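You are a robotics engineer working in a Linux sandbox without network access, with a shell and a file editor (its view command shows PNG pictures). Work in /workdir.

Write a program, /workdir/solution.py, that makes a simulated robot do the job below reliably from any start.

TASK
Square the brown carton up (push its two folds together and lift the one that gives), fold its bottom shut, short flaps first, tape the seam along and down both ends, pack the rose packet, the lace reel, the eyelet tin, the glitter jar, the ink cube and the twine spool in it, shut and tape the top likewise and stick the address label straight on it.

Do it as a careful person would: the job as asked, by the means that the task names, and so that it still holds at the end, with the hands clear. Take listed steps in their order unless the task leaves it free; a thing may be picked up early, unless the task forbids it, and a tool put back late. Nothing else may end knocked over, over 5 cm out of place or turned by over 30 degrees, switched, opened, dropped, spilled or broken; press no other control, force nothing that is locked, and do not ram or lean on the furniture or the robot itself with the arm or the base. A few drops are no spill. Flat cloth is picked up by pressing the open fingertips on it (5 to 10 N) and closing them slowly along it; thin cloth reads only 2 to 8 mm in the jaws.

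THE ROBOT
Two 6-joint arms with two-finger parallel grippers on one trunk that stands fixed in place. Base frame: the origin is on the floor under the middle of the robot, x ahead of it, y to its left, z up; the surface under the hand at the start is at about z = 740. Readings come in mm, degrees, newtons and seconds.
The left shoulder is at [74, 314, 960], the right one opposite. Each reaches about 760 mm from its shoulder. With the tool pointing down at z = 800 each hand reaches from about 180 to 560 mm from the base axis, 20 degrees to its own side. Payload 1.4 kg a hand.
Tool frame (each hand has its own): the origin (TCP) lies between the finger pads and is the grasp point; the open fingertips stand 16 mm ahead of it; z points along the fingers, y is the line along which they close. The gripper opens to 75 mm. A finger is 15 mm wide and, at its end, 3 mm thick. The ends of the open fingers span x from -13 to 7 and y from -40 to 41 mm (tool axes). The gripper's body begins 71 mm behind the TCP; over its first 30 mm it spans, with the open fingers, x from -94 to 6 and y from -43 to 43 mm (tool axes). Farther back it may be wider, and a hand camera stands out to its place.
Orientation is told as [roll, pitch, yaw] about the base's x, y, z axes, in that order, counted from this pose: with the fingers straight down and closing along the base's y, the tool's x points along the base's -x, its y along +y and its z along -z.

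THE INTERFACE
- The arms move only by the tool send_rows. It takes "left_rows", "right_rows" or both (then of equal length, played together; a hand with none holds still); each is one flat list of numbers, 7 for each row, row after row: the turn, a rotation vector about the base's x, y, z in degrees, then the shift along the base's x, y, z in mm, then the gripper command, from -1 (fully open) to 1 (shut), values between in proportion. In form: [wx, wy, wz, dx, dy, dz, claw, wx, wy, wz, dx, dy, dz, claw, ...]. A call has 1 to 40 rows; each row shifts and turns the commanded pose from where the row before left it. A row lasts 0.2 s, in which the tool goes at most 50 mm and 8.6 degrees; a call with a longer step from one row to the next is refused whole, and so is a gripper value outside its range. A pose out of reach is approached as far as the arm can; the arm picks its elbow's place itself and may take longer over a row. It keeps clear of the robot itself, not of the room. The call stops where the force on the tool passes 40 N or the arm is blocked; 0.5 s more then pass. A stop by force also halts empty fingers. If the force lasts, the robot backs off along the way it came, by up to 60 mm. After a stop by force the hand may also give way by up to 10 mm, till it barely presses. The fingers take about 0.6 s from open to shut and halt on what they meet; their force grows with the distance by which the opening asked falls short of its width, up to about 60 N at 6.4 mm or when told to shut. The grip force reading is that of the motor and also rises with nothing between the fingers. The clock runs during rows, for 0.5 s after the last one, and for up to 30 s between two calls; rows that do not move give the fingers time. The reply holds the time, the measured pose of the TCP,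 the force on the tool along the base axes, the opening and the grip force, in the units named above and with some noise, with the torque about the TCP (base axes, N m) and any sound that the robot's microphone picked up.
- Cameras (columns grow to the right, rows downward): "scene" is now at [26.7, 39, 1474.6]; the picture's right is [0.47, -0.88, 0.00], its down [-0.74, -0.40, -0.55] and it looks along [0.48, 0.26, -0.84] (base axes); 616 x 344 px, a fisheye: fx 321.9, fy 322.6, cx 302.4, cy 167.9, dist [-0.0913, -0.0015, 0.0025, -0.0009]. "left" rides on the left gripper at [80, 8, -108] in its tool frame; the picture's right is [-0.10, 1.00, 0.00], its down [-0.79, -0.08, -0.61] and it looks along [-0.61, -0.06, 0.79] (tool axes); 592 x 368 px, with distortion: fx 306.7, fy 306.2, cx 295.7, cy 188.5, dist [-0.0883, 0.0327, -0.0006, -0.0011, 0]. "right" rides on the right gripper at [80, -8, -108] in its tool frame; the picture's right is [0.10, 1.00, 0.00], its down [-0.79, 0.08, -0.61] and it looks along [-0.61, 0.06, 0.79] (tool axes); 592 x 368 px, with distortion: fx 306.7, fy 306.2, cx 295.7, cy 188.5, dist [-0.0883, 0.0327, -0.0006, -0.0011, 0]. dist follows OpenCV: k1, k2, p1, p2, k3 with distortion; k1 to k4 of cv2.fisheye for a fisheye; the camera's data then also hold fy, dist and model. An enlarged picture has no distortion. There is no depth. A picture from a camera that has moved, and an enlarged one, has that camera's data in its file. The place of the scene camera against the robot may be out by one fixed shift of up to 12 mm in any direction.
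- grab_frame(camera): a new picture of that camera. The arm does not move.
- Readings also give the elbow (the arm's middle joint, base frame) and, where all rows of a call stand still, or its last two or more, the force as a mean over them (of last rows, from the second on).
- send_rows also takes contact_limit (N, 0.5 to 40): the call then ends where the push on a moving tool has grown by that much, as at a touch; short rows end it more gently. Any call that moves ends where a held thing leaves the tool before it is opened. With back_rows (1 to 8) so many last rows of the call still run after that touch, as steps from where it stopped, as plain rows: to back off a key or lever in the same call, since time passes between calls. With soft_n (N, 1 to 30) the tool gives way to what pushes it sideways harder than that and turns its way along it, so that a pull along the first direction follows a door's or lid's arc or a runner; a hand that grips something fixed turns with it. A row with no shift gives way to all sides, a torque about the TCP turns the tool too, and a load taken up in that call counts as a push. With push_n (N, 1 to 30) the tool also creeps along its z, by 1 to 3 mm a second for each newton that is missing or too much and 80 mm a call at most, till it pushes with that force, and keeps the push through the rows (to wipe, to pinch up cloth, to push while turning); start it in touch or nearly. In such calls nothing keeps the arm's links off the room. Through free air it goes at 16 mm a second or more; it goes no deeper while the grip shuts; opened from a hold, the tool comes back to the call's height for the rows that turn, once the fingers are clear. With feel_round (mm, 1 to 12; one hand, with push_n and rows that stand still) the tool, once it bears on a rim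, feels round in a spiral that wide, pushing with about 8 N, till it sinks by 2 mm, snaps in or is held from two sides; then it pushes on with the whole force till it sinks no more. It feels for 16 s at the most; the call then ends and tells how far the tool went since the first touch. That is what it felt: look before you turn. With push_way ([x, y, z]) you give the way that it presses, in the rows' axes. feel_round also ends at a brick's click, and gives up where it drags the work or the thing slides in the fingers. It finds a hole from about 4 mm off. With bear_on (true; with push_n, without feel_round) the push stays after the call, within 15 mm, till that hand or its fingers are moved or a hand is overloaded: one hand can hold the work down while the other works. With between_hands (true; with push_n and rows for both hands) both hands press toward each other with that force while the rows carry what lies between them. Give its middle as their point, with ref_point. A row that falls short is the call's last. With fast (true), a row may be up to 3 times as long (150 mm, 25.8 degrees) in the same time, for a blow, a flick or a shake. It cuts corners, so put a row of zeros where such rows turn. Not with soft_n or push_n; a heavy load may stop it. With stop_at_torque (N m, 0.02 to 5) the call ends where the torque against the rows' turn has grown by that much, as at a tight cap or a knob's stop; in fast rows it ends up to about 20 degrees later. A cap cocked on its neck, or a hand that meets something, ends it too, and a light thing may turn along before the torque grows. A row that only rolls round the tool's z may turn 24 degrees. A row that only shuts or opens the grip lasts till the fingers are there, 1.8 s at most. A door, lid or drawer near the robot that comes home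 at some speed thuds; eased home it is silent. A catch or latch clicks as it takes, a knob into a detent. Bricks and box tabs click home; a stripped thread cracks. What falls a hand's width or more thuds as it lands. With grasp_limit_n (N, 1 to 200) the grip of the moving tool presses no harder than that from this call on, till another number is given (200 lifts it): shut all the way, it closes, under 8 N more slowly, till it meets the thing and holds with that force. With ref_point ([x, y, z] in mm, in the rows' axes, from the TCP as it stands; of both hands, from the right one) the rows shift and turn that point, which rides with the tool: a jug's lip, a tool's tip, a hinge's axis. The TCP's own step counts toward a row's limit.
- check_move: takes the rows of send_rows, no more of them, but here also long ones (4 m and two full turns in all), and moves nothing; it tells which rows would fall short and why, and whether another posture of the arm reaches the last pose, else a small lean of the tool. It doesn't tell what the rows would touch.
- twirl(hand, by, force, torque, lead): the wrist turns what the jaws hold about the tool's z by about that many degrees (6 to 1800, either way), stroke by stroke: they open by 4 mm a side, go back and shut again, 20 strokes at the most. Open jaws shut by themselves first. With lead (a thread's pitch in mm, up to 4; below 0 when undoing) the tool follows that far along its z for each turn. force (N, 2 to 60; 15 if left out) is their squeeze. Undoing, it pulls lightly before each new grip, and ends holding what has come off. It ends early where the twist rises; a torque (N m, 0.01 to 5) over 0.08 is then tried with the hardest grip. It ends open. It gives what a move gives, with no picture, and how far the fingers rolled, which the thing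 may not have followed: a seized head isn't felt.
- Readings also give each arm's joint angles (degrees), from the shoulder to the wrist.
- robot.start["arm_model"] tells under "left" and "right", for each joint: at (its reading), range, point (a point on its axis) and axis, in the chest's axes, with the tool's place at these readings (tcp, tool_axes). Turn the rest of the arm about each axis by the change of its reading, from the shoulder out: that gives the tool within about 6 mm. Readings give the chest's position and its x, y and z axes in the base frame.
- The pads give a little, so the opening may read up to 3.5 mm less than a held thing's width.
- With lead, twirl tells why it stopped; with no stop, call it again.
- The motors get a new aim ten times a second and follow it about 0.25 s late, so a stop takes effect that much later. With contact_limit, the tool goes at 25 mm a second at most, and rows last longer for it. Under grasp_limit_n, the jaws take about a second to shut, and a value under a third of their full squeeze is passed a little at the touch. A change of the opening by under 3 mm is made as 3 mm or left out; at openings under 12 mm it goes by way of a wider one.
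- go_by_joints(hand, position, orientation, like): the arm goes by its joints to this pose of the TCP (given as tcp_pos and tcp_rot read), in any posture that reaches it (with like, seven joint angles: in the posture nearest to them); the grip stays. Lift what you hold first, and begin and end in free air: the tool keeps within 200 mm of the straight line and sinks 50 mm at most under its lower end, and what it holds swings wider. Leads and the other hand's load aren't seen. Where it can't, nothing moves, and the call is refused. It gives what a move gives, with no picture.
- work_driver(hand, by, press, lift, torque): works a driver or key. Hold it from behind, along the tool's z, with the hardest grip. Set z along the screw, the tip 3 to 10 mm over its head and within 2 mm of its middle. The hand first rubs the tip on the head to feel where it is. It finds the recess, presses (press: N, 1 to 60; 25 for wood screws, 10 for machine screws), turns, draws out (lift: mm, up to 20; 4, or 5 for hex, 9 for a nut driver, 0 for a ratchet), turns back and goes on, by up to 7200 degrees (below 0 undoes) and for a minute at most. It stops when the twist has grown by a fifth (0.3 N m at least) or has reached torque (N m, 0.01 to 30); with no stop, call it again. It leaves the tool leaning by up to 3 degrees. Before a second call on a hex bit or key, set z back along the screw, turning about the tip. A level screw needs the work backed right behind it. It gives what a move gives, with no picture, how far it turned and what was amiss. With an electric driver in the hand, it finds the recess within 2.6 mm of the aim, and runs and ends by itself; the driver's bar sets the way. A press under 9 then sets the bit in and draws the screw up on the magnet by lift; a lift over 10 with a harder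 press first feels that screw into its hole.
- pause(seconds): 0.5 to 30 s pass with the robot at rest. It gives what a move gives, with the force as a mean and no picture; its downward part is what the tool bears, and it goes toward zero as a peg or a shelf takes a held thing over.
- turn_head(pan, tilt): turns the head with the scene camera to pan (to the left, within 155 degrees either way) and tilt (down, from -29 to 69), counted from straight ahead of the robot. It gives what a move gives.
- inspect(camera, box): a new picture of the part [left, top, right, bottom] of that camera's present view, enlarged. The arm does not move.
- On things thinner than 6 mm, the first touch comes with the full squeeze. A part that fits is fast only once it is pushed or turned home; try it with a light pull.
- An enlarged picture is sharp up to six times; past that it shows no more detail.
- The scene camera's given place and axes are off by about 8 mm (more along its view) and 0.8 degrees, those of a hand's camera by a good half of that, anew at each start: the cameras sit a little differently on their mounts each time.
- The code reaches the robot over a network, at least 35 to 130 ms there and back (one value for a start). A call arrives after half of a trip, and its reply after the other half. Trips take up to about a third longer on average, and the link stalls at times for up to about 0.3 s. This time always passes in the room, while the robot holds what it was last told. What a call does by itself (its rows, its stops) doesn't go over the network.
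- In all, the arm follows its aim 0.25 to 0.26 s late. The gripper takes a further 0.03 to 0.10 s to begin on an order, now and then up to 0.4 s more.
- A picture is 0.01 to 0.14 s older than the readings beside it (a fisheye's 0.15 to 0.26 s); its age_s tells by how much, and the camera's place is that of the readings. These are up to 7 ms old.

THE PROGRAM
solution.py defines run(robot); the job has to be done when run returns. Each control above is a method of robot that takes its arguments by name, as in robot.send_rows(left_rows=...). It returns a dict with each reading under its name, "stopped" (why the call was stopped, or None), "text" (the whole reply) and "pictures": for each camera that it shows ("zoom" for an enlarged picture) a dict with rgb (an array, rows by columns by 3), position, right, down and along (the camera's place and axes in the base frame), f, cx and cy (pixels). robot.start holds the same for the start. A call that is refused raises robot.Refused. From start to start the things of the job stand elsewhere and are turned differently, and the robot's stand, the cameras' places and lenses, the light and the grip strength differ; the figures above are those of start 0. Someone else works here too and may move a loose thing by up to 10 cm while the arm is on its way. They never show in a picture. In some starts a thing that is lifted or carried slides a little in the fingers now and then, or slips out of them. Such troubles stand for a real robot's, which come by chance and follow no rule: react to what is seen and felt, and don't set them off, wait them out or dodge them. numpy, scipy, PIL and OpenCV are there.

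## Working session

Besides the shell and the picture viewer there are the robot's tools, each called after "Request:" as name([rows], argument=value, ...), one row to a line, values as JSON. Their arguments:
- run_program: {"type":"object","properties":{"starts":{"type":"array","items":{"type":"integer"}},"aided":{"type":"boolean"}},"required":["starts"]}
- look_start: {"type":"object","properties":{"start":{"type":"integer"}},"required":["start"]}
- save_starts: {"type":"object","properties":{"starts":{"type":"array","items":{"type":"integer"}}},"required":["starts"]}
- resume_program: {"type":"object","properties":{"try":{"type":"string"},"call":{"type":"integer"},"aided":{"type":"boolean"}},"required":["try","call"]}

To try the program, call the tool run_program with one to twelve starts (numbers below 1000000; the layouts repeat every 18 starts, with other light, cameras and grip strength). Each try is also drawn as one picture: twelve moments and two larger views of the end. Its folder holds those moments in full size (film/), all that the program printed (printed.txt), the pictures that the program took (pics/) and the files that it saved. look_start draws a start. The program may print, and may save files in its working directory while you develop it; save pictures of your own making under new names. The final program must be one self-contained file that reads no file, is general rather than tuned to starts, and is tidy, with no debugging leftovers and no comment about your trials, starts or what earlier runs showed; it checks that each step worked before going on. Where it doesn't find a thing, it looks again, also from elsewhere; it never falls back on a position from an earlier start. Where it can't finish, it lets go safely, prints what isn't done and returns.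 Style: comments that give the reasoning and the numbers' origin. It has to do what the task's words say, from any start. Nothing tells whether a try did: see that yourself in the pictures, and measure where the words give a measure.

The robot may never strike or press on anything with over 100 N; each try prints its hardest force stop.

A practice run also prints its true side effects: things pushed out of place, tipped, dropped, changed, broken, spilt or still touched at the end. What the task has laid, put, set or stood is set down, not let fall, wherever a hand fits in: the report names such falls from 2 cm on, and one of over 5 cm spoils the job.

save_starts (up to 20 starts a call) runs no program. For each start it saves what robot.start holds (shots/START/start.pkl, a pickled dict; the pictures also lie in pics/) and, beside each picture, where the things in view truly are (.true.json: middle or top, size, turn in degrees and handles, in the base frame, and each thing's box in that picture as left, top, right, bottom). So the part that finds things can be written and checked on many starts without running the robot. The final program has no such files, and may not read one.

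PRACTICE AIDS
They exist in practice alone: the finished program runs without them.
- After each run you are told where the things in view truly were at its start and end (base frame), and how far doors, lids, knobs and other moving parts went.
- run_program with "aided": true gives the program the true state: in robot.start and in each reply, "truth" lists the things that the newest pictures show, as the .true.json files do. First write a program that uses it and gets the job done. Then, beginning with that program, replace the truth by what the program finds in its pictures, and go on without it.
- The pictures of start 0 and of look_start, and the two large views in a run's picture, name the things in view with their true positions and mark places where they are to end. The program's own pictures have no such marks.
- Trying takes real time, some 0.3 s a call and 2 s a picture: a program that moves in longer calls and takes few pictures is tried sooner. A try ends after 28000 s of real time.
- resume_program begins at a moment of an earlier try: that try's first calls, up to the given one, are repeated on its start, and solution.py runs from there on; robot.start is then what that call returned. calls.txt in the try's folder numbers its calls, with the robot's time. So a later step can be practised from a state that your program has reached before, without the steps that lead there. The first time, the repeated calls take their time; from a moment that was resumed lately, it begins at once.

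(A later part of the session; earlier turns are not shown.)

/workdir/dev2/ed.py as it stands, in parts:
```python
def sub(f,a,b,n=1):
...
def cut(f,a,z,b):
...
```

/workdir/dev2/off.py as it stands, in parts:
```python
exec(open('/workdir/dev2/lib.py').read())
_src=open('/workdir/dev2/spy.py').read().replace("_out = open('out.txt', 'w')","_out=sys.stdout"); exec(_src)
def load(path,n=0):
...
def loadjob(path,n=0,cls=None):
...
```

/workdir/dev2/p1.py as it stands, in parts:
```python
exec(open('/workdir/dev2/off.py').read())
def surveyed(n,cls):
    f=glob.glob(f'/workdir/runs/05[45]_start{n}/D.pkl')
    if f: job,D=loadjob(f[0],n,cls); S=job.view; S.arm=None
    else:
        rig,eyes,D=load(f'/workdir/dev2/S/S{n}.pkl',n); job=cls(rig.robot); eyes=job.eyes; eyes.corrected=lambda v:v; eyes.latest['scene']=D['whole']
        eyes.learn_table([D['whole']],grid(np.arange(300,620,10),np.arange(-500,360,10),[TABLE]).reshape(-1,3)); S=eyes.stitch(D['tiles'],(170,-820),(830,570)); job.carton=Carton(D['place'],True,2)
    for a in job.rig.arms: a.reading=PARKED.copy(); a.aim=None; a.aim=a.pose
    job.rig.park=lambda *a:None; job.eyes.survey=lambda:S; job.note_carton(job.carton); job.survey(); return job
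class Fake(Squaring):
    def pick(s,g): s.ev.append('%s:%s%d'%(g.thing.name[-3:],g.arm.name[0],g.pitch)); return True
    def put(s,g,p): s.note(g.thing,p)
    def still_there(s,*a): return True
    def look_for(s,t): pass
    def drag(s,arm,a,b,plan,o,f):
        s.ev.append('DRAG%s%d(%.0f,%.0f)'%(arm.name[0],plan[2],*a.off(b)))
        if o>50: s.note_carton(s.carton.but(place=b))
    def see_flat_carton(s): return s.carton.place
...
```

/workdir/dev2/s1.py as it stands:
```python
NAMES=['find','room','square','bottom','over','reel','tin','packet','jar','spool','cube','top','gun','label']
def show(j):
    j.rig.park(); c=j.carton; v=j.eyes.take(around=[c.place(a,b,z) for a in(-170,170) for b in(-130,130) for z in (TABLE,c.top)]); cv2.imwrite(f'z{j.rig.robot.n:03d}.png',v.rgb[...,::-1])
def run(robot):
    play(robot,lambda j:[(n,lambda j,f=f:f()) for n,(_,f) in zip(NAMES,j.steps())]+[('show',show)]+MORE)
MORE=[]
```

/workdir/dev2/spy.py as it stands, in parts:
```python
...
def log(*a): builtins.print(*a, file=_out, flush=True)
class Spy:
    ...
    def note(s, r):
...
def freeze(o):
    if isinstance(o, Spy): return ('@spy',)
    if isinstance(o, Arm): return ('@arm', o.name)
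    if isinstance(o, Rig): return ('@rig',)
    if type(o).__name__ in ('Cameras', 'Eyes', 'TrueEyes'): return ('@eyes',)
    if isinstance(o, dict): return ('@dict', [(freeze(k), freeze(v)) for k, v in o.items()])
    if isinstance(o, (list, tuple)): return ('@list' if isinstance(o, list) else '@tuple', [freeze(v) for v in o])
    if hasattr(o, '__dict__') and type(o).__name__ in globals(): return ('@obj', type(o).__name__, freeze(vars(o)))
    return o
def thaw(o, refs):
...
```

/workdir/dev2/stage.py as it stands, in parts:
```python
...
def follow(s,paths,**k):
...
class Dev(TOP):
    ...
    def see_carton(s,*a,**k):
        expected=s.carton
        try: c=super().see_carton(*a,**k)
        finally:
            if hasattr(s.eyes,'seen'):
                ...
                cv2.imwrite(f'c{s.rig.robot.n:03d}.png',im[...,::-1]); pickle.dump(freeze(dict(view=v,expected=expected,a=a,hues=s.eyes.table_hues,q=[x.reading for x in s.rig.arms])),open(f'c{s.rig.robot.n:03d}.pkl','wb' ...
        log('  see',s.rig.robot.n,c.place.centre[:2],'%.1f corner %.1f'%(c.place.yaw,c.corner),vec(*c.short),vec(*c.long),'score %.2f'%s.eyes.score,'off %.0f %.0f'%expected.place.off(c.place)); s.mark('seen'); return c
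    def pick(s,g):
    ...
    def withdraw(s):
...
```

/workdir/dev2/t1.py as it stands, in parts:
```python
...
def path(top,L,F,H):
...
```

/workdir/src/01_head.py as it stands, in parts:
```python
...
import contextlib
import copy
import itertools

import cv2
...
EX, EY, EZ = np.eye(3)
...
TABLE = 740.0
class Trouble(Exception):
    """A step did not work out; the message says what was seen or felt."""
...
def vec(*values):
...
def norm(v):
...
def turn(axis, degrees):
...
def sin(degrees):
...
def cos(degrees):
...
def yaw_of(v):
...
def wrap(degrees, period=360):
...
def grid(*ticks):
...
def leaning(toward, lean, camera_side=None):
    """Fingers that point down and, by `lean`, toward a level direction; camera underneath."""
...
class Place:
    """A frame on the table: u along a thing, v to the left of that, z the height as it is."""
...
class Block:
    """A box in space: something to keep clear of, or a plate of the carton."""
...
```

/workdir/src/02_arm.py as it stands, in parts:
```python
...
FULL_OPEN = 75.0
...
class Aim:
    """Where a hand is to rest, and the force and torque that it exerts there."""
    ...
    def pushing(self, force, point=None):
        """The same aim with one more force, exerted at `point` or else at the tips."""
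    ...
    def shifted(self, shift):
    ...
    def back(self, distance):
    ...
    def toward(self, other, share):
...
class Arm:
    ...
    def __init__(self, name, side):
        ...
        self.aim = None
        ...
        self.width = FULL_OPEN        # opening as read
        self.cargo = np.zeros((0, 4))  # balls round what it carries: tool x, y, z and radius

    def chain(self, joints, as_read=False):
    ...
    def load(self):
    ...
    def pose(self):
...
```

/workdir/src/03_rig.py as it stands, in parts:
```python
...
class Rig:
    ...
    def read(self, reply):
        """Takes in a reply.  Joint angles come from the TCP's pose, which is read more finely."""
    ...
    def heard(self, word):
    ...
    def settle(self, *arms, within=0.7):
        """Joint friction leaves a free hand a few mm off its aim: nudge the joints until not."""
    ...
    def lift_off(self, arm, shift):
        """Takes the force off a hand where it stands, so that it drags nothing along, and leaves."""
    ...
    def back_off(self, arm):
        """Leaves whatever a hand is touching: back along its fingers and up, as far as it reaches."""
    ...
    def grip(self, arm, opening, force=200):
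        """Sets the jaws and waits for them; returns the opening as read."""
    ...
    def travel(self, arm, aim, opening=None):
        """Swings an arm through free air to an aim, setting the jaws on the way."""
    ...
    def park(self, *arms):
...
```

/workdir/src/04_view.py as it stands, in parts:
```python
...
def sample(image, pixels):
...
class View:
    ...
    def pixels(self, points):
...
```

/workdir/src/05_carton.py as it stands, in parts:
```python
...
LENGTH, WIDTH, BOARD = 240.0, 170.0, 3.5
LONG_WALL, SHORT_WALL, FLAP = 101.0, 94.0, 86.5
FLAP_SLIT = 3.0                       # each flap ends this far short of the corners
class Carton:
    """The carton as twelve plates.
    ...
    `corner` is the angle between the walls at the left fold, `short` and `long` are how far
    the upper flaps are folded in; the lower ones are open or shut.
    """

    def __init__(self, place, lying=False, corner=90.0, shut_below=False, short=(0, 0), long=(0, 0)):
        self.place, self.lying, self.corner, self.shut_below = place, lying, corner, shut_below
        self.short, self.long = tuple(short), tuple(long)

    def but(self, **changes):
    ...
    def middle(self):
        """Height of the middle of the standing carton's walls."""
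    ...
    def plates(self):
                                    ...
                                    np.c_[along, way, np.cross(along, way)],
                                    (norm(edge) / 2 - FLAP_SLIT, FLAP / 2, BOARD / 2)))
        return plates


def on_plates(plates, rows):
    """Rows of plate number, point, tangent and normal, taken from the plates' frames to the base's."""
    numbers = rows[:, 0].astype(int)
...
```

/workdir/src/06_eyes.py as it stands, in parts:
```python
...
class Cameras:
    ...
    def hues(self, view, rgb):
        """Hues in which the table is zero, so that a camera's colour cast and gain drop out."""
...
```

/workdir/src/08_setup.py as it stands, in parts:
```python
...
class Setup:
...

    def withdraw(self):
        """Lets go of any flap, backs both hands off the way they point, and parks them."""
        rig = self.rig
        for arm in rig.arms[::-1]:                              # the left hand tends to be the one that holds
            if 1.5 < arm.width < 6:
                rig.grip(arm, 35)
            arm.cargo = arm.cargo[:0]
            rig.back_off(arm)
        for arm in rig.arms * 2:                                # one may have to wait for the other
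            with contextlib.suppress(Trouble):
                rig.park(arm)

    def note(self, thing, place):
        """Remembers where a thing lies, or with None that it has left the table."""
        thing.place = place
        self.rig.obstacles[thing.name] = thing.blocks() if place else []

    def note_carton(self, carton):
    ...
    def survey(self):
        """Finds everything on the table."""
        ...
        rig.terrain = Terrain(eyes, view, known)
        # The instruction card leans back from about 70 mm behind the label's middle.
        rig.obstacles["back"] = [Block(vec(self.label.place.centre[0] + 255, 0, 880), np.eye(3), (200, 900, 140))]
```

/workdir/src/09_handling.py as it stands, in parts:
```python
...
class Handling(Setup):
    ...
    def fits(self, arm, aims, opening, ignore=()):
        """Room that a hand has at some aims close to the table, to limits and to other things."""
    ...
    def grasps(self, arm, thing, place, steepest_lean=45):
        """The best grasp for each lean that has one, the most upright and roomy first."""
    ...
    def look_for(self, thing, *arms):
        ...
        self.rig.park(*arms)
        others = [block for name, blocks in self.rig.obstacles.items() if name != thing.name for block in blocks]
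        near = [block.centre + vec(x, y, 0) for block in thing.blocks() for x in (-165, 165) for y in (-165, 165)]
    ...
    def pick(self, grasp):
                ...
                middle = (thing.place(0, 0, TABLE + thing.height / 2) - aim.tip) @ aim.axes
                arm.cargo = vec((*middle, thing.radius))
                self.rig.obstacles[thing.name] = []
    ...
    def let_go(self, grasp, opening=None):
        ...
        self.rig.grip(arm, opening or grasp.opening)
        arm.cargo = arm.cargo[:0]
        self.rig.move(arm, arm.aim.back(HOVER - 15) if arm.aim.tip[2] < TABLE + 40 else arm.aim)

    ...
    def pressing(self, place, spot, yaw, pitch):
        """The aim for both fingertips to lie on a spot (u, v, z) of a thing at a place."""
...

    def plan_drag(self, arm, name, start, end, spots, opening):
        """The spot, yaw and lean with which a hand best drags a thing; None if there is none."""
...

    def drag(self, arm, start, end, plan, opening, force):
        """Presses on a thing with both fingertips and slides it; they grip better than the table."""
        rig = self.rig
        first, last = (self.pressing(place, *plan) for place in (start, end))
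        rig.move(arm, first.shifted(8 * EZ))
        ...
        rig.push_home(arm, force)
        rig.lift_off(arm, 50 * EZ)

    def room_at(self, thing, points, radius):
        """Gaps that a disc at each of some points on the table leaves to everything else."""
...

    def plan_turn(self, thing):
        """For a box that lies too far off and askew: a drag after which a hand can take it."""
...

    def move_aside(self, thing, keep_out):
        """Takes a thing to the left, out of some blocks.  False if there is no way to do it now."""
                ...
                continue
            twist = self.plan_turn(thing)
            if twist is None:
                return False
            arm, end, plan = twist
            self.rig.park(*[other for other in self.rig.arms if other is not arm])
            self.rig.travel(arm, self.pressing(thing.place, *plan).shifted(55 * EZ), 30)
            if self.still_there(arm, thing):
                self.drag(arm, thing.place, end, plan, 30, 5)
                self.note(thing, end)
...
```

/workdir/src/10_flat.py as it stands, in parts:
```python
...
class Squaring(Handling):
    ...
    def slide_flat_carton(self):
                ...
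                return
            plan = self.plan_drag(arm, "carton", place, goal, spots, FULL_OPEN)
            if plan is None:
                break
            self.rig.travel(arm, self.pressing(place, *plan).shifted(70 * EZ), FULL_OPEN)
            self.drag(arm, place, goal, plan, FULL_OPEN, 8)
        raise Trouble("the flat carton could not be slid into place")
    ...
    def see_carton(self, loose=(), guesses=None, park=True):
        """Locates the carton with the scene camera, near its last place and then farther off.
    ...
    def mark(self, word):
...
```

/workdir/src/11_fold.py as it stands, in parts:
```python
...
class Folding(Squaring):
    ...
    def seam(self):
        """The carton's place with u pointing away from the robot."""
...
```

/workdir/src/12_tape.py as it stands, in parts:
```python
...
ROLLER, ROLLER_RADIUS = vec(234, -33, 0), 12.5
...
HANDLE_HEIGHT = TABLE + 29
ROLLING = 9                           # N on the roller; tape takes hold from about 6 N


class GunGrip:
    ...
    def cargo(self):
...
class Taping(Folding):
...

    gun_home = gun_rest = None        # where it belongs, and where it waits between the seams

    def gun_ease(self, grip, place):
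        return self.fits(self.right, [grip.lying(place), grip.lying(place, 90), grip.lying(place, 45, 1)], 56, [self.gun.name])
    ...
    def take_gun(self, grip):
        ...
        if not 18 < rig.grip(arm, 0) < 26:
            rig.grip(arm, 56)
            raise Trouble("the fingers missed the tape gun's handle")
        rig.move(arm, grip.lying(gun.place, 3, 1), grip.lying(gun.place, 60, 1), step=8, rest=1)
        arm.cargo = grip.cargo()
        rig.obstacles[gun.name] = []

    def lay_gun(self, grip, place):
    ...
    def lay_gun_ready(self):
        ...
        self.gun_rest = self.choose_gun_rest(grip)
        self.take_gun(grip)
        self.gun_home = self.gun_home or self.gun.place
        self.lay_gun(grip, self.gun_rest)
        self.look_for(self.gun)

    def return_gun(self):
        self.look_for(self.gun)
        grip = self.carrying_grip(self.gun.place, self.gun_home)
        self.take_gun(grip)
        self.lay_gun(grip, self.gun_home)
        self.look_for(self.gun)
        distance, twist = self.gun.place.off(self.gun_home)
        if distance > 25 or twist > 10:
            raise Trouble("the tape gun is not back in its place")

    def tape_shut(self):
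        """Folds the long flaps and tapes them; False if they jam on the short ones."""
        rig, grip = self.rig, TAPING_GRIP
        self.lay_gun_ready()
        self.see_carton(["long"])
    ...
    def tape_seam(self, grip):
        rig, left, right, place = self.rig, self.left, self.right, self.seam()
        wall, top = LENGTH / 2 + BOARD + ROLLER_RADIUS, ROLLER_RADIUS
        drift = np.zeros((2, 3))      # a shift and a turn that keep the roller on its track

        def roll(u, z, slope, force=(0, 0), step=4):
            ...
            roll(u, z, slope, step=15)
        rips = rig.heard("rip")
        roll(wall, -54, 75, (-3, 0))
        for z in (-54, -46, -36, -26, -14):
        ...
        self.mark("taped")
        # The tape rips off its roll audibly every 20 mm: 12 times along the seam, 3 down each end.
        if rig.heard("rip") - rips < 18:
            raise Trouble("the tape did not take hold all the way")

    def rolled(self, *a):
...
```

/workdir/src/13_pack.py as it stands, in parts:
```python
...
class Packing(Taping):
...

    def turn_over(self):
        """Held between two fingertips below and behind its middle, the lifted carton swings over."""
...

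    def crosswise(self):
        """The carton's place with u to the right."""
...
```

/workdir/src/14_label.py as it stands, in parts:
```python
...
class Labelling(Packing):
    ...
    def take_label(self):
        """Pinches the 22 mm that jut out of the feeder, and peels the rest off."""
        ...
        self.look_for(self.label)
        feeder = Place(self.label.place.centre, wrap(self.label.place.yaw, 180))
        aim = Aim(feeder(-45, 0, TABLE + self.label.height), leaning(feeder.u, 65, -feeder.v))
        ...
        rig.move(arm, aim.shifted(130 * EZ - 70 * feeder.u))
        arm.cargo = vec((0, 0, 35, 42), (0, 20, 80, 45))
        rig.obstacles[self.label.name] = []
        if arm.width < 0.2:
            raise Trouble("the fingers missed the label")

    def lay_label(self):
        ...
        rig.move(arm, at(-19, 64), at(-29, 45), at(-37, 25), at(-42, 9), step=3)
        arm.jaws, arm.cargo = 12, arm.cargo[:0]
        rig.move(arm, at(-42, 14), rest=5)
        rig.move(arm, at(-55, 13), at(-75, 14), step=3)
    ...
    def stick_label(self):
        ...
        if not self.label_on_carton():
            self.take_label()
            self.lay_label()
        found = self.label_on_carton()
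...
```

View /tmp/a.png

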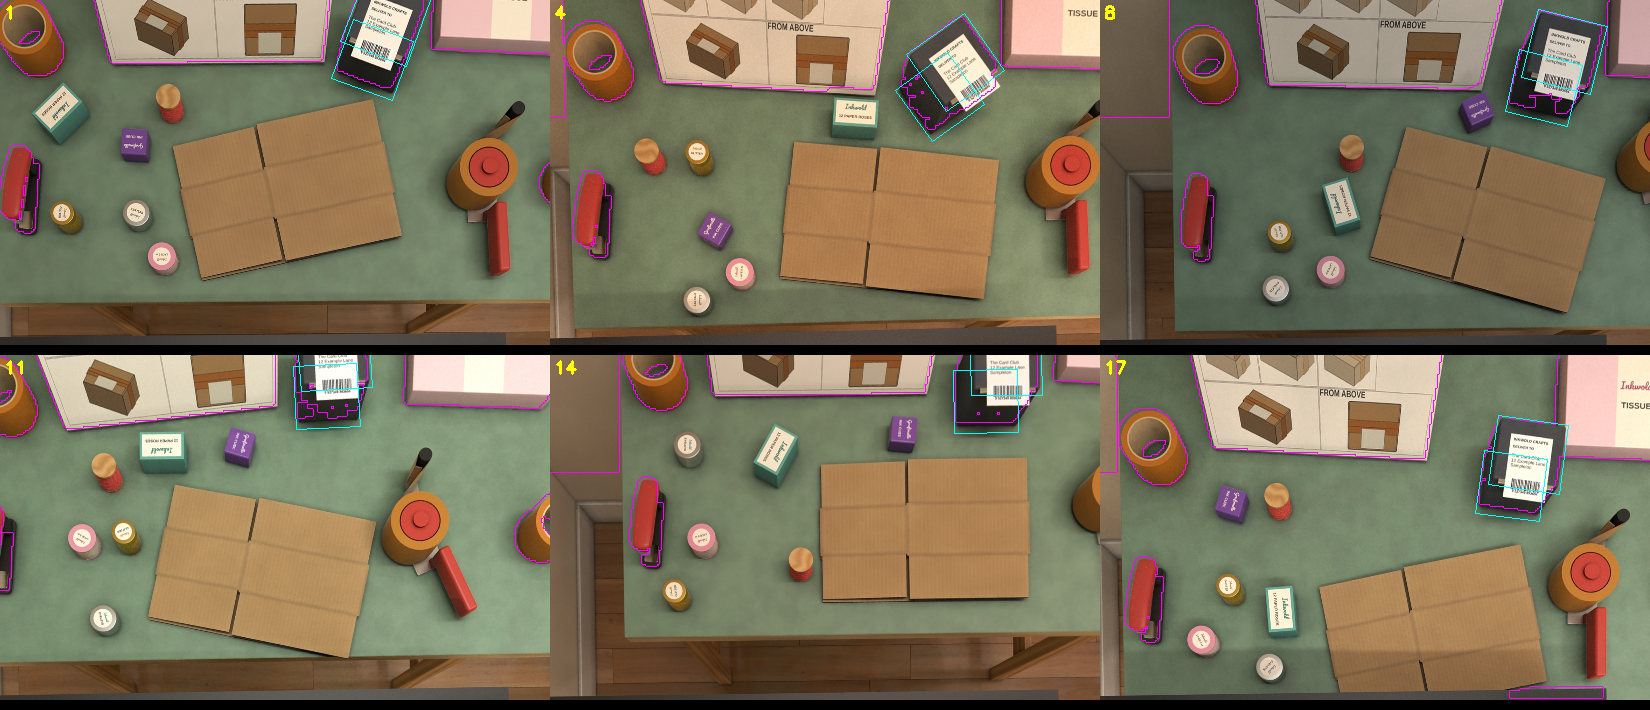

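```bash
cd /workdir && cat > /tmp/e.py <<'E'
exec(open('/workdir/dev2/ed.py').read())
# --- carton on its end
sub('05_carton.py','''    the upper flaps are folded in; the lower ones are open or shut.
    """

    def __init__(self, place, lying=False, corner=90.0, shut_below=False, short=(0, 0), long=(0, 0)):
        self.place, self.lying, self.corner, self.shut_below = place, lying, corner, shut_below
''','''    the upper flaps are folded in; the lower ones are open or shut.  `on_end` is the standing
    carton after a quarter turn about v.
    """

    on_end = False

    def __init__(self, place, lying=False, corner=90.0, shut_below=False, short=(0, 0), long=(0, 0)):
        self.place, self.lying, self.corner, self.shut_below = place, lying, corner, shut_below
''')
sub('05_carton.py','''(norm(edge) / 2 - FLAP_SLIT, FLAP / 2, BOARD / 2)))
        return plates
''','''(norm(edge) / 2 - FLAP_SLIT, FLAP / 2, BOARD / 2)))
        if self.on_end:
            tipped, old, new = turn(v, 90), self.place(0, 0, self.middle), self.place(0, 0, TABLE + LENGTH / 2 + BOARD)
            return [Block(new + tipped @ (plate.centre - old), tipped @ plate.axes, plate.half) for plate in plates]
        return plates
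''')
cut('13_pack.py','    def turn_over(self):','    def crosswise(self):','''    def quarter_turn(self):
        """Tips the carton away from the robot, squeezed between the two hands' shut fingertips.

        They hold it near its centre of gravity, where their friction is enough for it to follow
        as they twist by 77 degrees; the table does the rest.  With half the squeeze it slides.
        """
        rig, place = self.rig, self.seam()
        # Of the spots that are held: u, how far the edge that it tips over is ahead, and the height.
        along, ahead, height = (-26, 78, 154) if self.carton.on_end else (-30, 154, 112)
        inward = {arm: -arm.side * place.v for arm in rig.arms}
        spots = {arm: place(along, 0, TABLE) - (WIDTH / 2 + BOARD + 1) * way for arm, way in inward.items()}

        def aim(arm, u, z, twist, out=0, force=0):
            return Aim(spots[arm] + u * place.u + z * EZ - out * inward[arm],
                       turn(place.v, twist) @ leaning(inward[arm], 48, -place.u)).pushing(force * inward[arm])

        def both(*stages, **options):
            rig.follow({arm: [aim(arm, *stage) for stage in stages] for arm in rig.arms}, **options)

        for arm in rig.arms:
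            rig.travel(arm, aim(arm, 0, height + 15, -55, 28), 0)
        both((0, height, -55, 8))
        rig.settle(*rig.arms, within=1.5)
        both((0, height, -55), (0, height, -55, -2, 3), step=3, rest=1)
        for arm, way in inward.items():
            spots[arm] = spots[arm] + way * ((arm.pose.tip - spots[arm]) @ way)
        both((0, height, -55, 0, 15), step=4, rest=1)
        summit = np.degrees(np.arctan2(ahead, height))
        both(*[(0, 8 + ahead * sin(min(angle, summit)) + height * cos(min(angle, summit)), angle - 55, 0, 15)
               for angle in (0, 15, 30, 45, 60, 77)], step=6)
        both((10, ahead + 22, 22, 0, 15), (25, ahead + 2, 22, 0, 15), step=4, rest=1)
        self.mark("landed")
        if max((arm.lag @ way for arm, way in inward.items())) > 12:
            raise Trouble("the carton slipped from between the hands")
        both((25, ahead + 2, 22), (25, ahead + 2, 22, 10), step=4)
        both((25, ahead + 30, 0, 40))
        return place(along + 25, 0, 0)

    def turn_over(self):
        """Bottom up and right way up, the carton has the same outline; only the tape tells which it is."""
        held = self.carton.place.centre
        for _ in range(5):
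            place, corner = Place(held, self.seam().yaw), self.carton.corner
            shut = Carton(place, corner=corner, short=(90, 90), long=(90, 90))
            self.see_carton(["corner"], [shut, shut.but(place=Place(place(26, 0, 0), place.yaw), on_end=True)])
            if not self.carton.on_end and self.taped_share() < 0.5:
                self.note_carton(Carton(self.carton.place, corner=self.carton.corner, shut_below=True))
                return self.see_carton(["corner"])
            on_end, held = self.carton.on_end, self.quarter_turn()
            held = held - 30 * place.u * on_end
        raise Trouble("the carton does not turn over")

''')
# --- tape check
sub('12_tape.py','''        self.take_gun(grip)
        try:
            self.tape_seam(grip)
        except Trouble:
            for arm in rig.arms:
                rig.back_off(arm)
            raise
        finally:
            self.lay_gun(grip, self.gun_rest)
        self.see_carton()
        return True
''','''        self.take_gun(grip)
        rips, self.passes = rig.heard("rip"), self.passes + 1
        self.tape_seam(grip)
        self.lay_gun(grip, self.gun_rest)
        self.see_carton()
        # New tape rips off its roll audibly every 20 mm: 12 times along the seam, 3 down each end.
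        if self.taped_share() < 0.9 or (self.passes == 1 and rig.heard("rip") - rips < 18):
            raise Trouble("the tape did not take hold all the way")
        self.passes = 0
        return True

    def taped_share(self):
        """On how much of the upper seam the scene camera sees tape, which is yellower than the flaps."""
        place = self.seam()
        points = place.centre + grid(np.arange(-108, 109, 9), (-8, 8, -60, 60), [self.carton.top])[:, :, 0] @ place.axes.T
        view = self.eyes.take(around=[place(u, v, self.carton.top) for u in (-140, 140) for v in (-110, 110)])
        yellow = self.eyes.hues(view, sample(view.rgb, view.pixels(points)))[..., 1]
        return np.mean(yellow[:, :2].min(1) - np.median(yellow[:, 2:]) > 0.17)
''')
sub('12_tape.py','''        rips = rig.heard("rip")
        roll(wall, -54, 75, (-3, 0))''','''        roll(wall, -54, 75, (-3, 0))''')
sub('12_tape.py','''        # The tape rips off its roll audibly every 20 mm: 12 times along the seam, 3 down each end.
        if rig.heard("rip") - rips < 18:
            raise Trouble("the tape did not take hold all the way")
''','')
sub('12_tape.py','''and where it waits between the seams
''','''and where it waits between the seams
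    passes = 0                        # over the seam in hand
''')
sub('12_tape.py','''        wall, top = LENGTH / 2 + BOARD + ROLLER_RADIUS, ROLLER_RADIUS
''','''        wall, top = LENGTH / 2 + BOARD + ROLLER_RADIUS, ROLLER_RADIUS
        rolling = 9 if self.passes == 1 else 12     # N on the roller; tape takes hold from about 6 N
''')
sub('12_tape.py','ROLLING = 9                           # N on the roller; tape takes hold from about 6 N\n','')
sub('12_tape.py','ROLLING','rolling',0)
# --- putting down what is held
sub('12_tape.py','''        arm.cargo = grip.cargo()
''','''        arm.take(grip.cargo(), functools.partial(self.lay_gun, grip, gun.place))
''')
sub('12_tape.py','''        rig.grip(arm, 56)
        arm.cargo = arm.cargo[:0]
''','''        rig.grip(arm, 56)
        arm.release()
''')
sub('01_head.py','import copy\n','import copy\nimport functools\n')
sub('02_arm.py','''        self.cargo = np.zeros((0, 4))  # balls round what it carries: tool x, y, z and radius
''','''        self.release()

    def take(self, balls, put_back=None):
        """Notes what the hand carries, as balls (tool x, y, z and radius), and how to be rid of it."""
        self.cargo, self.put_back = balls, put_back

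    def release(self):
        self.take(np.zeros((0, 4)))
''')
sub('09_handling.py','arm.cargo = vec((*middle, thing.radius))','arm.take(vec((*middle, thing.radius)), functools.partial(self.put, grasp, thing.place))')
sub('09_handling.py','        arm.cargo = arm.cargo[:0]\n','        arm.release()\n')
sub('13_pack.py','        arm.cargo = arm.cargo[:0]\n','        arm.release()\n')
sub('14_label.py','arm.cargo = vec((0, 0, 35, 42), (0, 20, 80, 45))','arm.take(vec((0, 0, 35, 42), (0, 20, 80, 45)))')
sub('14_label.py','        arm.jaws, arm.cargo = 12, arm.cargo[:0]\n','        arm.jaws = 12\n        arm.release()\n')
sub('14_label.py','''        if arm.width < 0.2:
''','''        if arm.width < 0.2:
            arm.release()
''')
sub('14_label.py','''            self.take_label()
''','''            if not len(arm.cargo) or arm.width < 0.2:
                self.take_label()
''')
cut('08_setup.py','    def withdraw(self):','    def note(self','''    def withdraw(self):
        """Lets go of any flap, backs both hands off, puts back what they carry, and parks them."""
        rig = self.rig
        for arm in rig.arms[::-1]:                              # the left hand tends to be the one that holds
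            if arm.put_back and arm.width < 15:                 # it has fallen out
                arm.release()
            if 1.5 < arm.width < 6:
                rig.grip(arm, 35)
            rig.back_off(arm)
        for arm in rig.arms * 2:                                # one may have to wait for the other
            with contextlib.suppress(Trouble):
                if arm.put_back:
                    arm.put_back()
                rig.park(arm)

''')
# --- feeder and card
sub('08_setup.py','''        # The instruction card leans back from about 70 mm behind the label's middle.
        rig.obstacles["back"] = [Block(vec(self.label.place.centre[0] + 255, 0, 880), np.eye(3), (200, 900, 140))]
''','''        # The instruction card leans back from 485 mm behind the table's near edge.
        rig.obstacles["back"] = [Block(vec(rig.terrain.near_edge + 700, 0, 880), np.eye(3), (200, 900, 140))]
        feeder = self.feeder()
        rig.obstacles["feeder"] = [Block(feeder(25, 0, TABLE + 36), feeder.axes, (61, 63, 36))]

    def feeder(self):
        """The label's place, with u pointing into its feeder."""
        return Place(self.label.place.centre, wrap(self.label.place.yaw, 180))
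''')
sub('14_label.py','feeder = Place(self.label.place.centre, wrap(self.label.place.yaw, 180))','feeder = self.feeder()')
sub('09_handling.py','''for name, blocks in self.rig.obstacles.items() if name != thing.name for block in blocks]''','''for name, blocks in self.rig.obstacles.items() if name not in (thing.name, "feeder", "back")
                  for block in blocks]''')
# --- drags
cut('09_handling.py','    def plan_drag(self','    def drag(self','''    def plan_drag(self, arm, name, start, end, spots, span):
        """The spot, yaw, lean and opening with which a hand best drags a thing; None if there are none.

        `span` tells how far apart the fingertips may stand for a yaw; the farther, the better they turn it.
        """
        end = Place(end.centre, start.yaw + wrap(end.yaw - start.yaw))
        outward = np.mean([yaw_of(place.centre - arm.points[0]) - place.yaw for place in (start, end)])
        best = (0, None)
        for spot, pitch, yaw in itertools.product(spots, (20, 30, 40, 48, 55), outward + vec(0, -20, 20, -40, 40)):
            aims = [self.pressing(place, spot, yaw, pitch) for place in (start, end)]
            aims += [aims[0].toward(aims[1], 0.5)] + [aim.back(60) for aim in aims]
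            room, opening = self.fits(arm, aims, span(yaw), [name]), span(yaw)
            rating = min(room, 12) + opening / 5 - pitch / 20
            if room > 1 and rating > best[0]:
                best = rating, ((spot, yaw, pitch), opening)
        return best[1]

''')
sub('09_handling.py','def drag(self, arm, start, end, plan, opening, force):','def drag(self, arm, start, end, hold, force):')
sub('09_handling.py','first, last = (self.pressing(place, *plan) for place in (start, end))','first, last = (self.pressing(place, *hold) for place in (start, end))')
sub('09_handling.py','''        rig.lift_off(arm, 50 * EZ)

    def room_at''','''        rig.lift_off(arm, 20 * EZ - 45 * last.axes[:, 2])

    def room_at''')
cut('09_handling.py','    def plan_turn(self','    def move_aside','''    def plan_fetch(self, thing):
        """For a thing that lies too far off, or askew: a drag after which a hand can take it."""
        def span(yaw):
            length, width, _ = thing.size
            return min(length / abs(sin(yaw) + 1e-6), width / abs(cos(yaw)), 2 * thing.radius, 93) - 18

        start = thing.place
        shifts = grid(np.arange(-150, 21, 10), np.arange(-120, 121, 10), [0]).reshape(-1, 3)
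        ends = start(0, 0, TABLE + 10) + shifts[norm(shifts) > 35]        # it turns more readily as it slides
        room = self.room_at(thing, np.linspace(start(0, 0, TABLE + 10), ends, 9)[1:], thing.radius)
        for arm in sorted(self.rig.arms, key=lambda arm: norm(start.centre - arm.points[0])):
            cost = norm(ends - arm.points[0]) / 8 - np.minimum(room[-1], 20) - 4 * np.minimum(room.min(0), 0)
            for end in ends[np.argsort(cost)[:40:4]]:
                place = Place(end, start.yaw + wrap(yaw_of(end - arm.points[0]) - start.yaw, thing.symmetry or 1))
                if any(self.grasps(hand, thing, place) for hand in self.rig.arms):
                    plan = self.plan_drag(arm, thing.name, start, place, [(0, 0, TABLE + thing.height)], span)
                    if plan:
                        return arm, place, *plan
        return None

''')
sub('09_handling.py','''            twist = self.plan_turn(thing)
            if twist is None:
                return False
            arm, end, plan = twist
''','''            fetch = self.plan_fetch(thing)
            if fetch is None:
                return False
            arm, end, hold, opening = fetch
''')
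sub('09_handling.py','''self.pressing(thing.place, *plan).shifted(55 * EZ), 30)
            if self.still_there(arm, thing):
                self.drag(arm, thing.place, end, plan, 30, 5)''','''self.pressing(thing.place, *hold).back(60), opening)
            if self.still_there(arm, thing):
                self.drag(arm, thing.place, end, hold, 5)''')
sub('10_flat.py','''goal, spots, FULL_OPEN)
            if plan is None:
                break
            self.rig.travel(arm, self.pressing(place, *plan).shifted(70 * EZ), FULL_OPEN)
            self.drag(arm, place, goal, plan, FULL_OPEN, 8)''','''goal, spots, lambda yaw: FULL_OPEN)
            if plan is None:
                break
            self.rig.travel(arm, self.pressing(place, *plan[0]).back(70), FULL_OPEN)
            self.drag(arm, place, goal, plan[0], 8)''')
E
cd src && python3 /tmp/e.py && cd .. && python3 - <<'E'
s=open('/workdir/dev2/p1.py').read()
s=s.replace('def drag(s,arm,a,b,plan,o,f):','def drag(s,arm,a,b,plan,f):').replace('if o>50:','if f>6:')
s=s.replace("def surveyed(n,cls):\n","def surveyed(n,cls):\n    k=sorted(glob.glob(f'/workdir/runs/*_start{n}/k_find.pkl'))\n    if k and os.path.exists(os.path.dirname(k[-1])+'/survey.pkl'):\n        job,D=loadjob(k[-1],n,cls); S=thaw(pickle.load(open(os.path.dirname(k[-1])+'/survey.pkl','rb')),{})\n        job.rig.park=lambda *a:None; job.eyes.survey=lambda:S; job.survey(); return job\n")
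open('/workdir/dev2/p1.py','w').write(s)
s=open('/workdir/dev2/spy.py').read()
s=s.replace("    if isinstance(o, dict): return ('@dict'","    if isinstance(o, functools.partial): return None\n    if isinstance(o, dict): return ('@dict'")
open('/workdir/dev2/spy.py','w').write(s)
s=open('/workdir/dev2/stage.py').read()
s=s.replace("    def put(s,g,p):","    def survey(s):\n        super().survey(); pickle.dump(freeze(s.view),open('survey.pkl','wb'))\n    def taped_share(s):\n        r=super().taped_share(); log('  tape share %.2f'%r,'rips',s.rig.heard('rip')); return r\n    def put(s,g,p):")
s=s.replace("'score %.2f'%s.eyes.score,'off %.0f %.0f'%expected","'on end'*c.on_end,'score %.2f'%s.eyes.score,'off %.0f %.0f'%expected")
open('/workdir/dev2/stage.py','w').write(s)
E
timeout 550 python3 dev2/p1.py 0 1 4 8 11 14 17
```

```text
0 [402.  30.] -10.0 ool:l30 ket:l0 2s ket[0] eel[0] tin[0] ube[25] jar[25] ool[0]
1 [418. -10.] -45.0 tin:l0 DRAGr20(44,12) 2s ket[25] eel[0] tin[0] ube[10] jar[0] ool[30]
4 [402. -30.] -45.0 DRAGr40(51,72) ket:r35 eel:l0 ube:l0 DRAGr20(65,6) 2s ket[0] eel[0] tin[0] ube[0] jar[0] ool[0]
8 [405. -30.] -45.0 ube:r20 ool:l25 ket:l10 eel:l0 jar:l0 DRAGr20(162,16) 3s ket[15] eel[0] tin[0] ube[0] jar[0] ool[0]
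11 [414. 100.] 20.0 ube:l45 DRAGl48(81,70) ket:l40 jar:l0 eel:l0 DRAGr20(47,12) 3s ket[0] eel[0] tin[0] ube[10] jar[0] ool[20]
14 [462. -30.] -45.0 ube:r40 ool:l0 DRAGl48(155,3) DRAGl20(143,14) DRAGl20(36,1) DRAGl20(36,1) DRAGl20(36,1) eel:l0 DRAGl20(36,1) DRAGl20(36,1) DRAGl20(36,1) DRAGl20(36,1) DRAGl20(36,1) the rose packet cannot be got out of the carton's way 5s ket[0] eel[0] tin[35] ube[0] jar[0] ool[0]
17 [402.  40.] 0.0 ket:l0 ool:l15 tin:l-5 jar:l0 DRAGr20(168,11) 3s ket[0] eel[0] tin[0] ube[0] jar[0] ool[0]
```

```bash
cd /workdir; wc -l src/*.py; cat mk.py; ls dev2
```

```text
   131 src/01_head.py
   205 src/02_arm.py
   235 src/03_rig.py
    84 src/04_view.py
    83 src/05_carton.py
   268 src/06_eyes.py
   229 src/07_things.py
    99 src/08_setup.py
   221 src/09_handling.py
   282 src/10_flat.py
   155 src/11_fold.py
   218 src/12_tape.py
   149 src/13_pack.py
    72 src/14_label.py
    46 src/15_job.py
  2477 total
10_flat_before_ledge.py.txt
10_flat_ledge.py.txt
S
c1.py
c2.py
c3.py
c4.py
c5.py
c6.py
c7.py
c8.py
e.py
ed.py
lay.py
lg
lib.py
mk.py
mk.sh
off.py
p1.py
s1.py
s2.py
sim.py
spy.py
stage.py
sv.py
t1.py
t2.py
t3.py
v.pycat: mk.py: No such file or directory
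```

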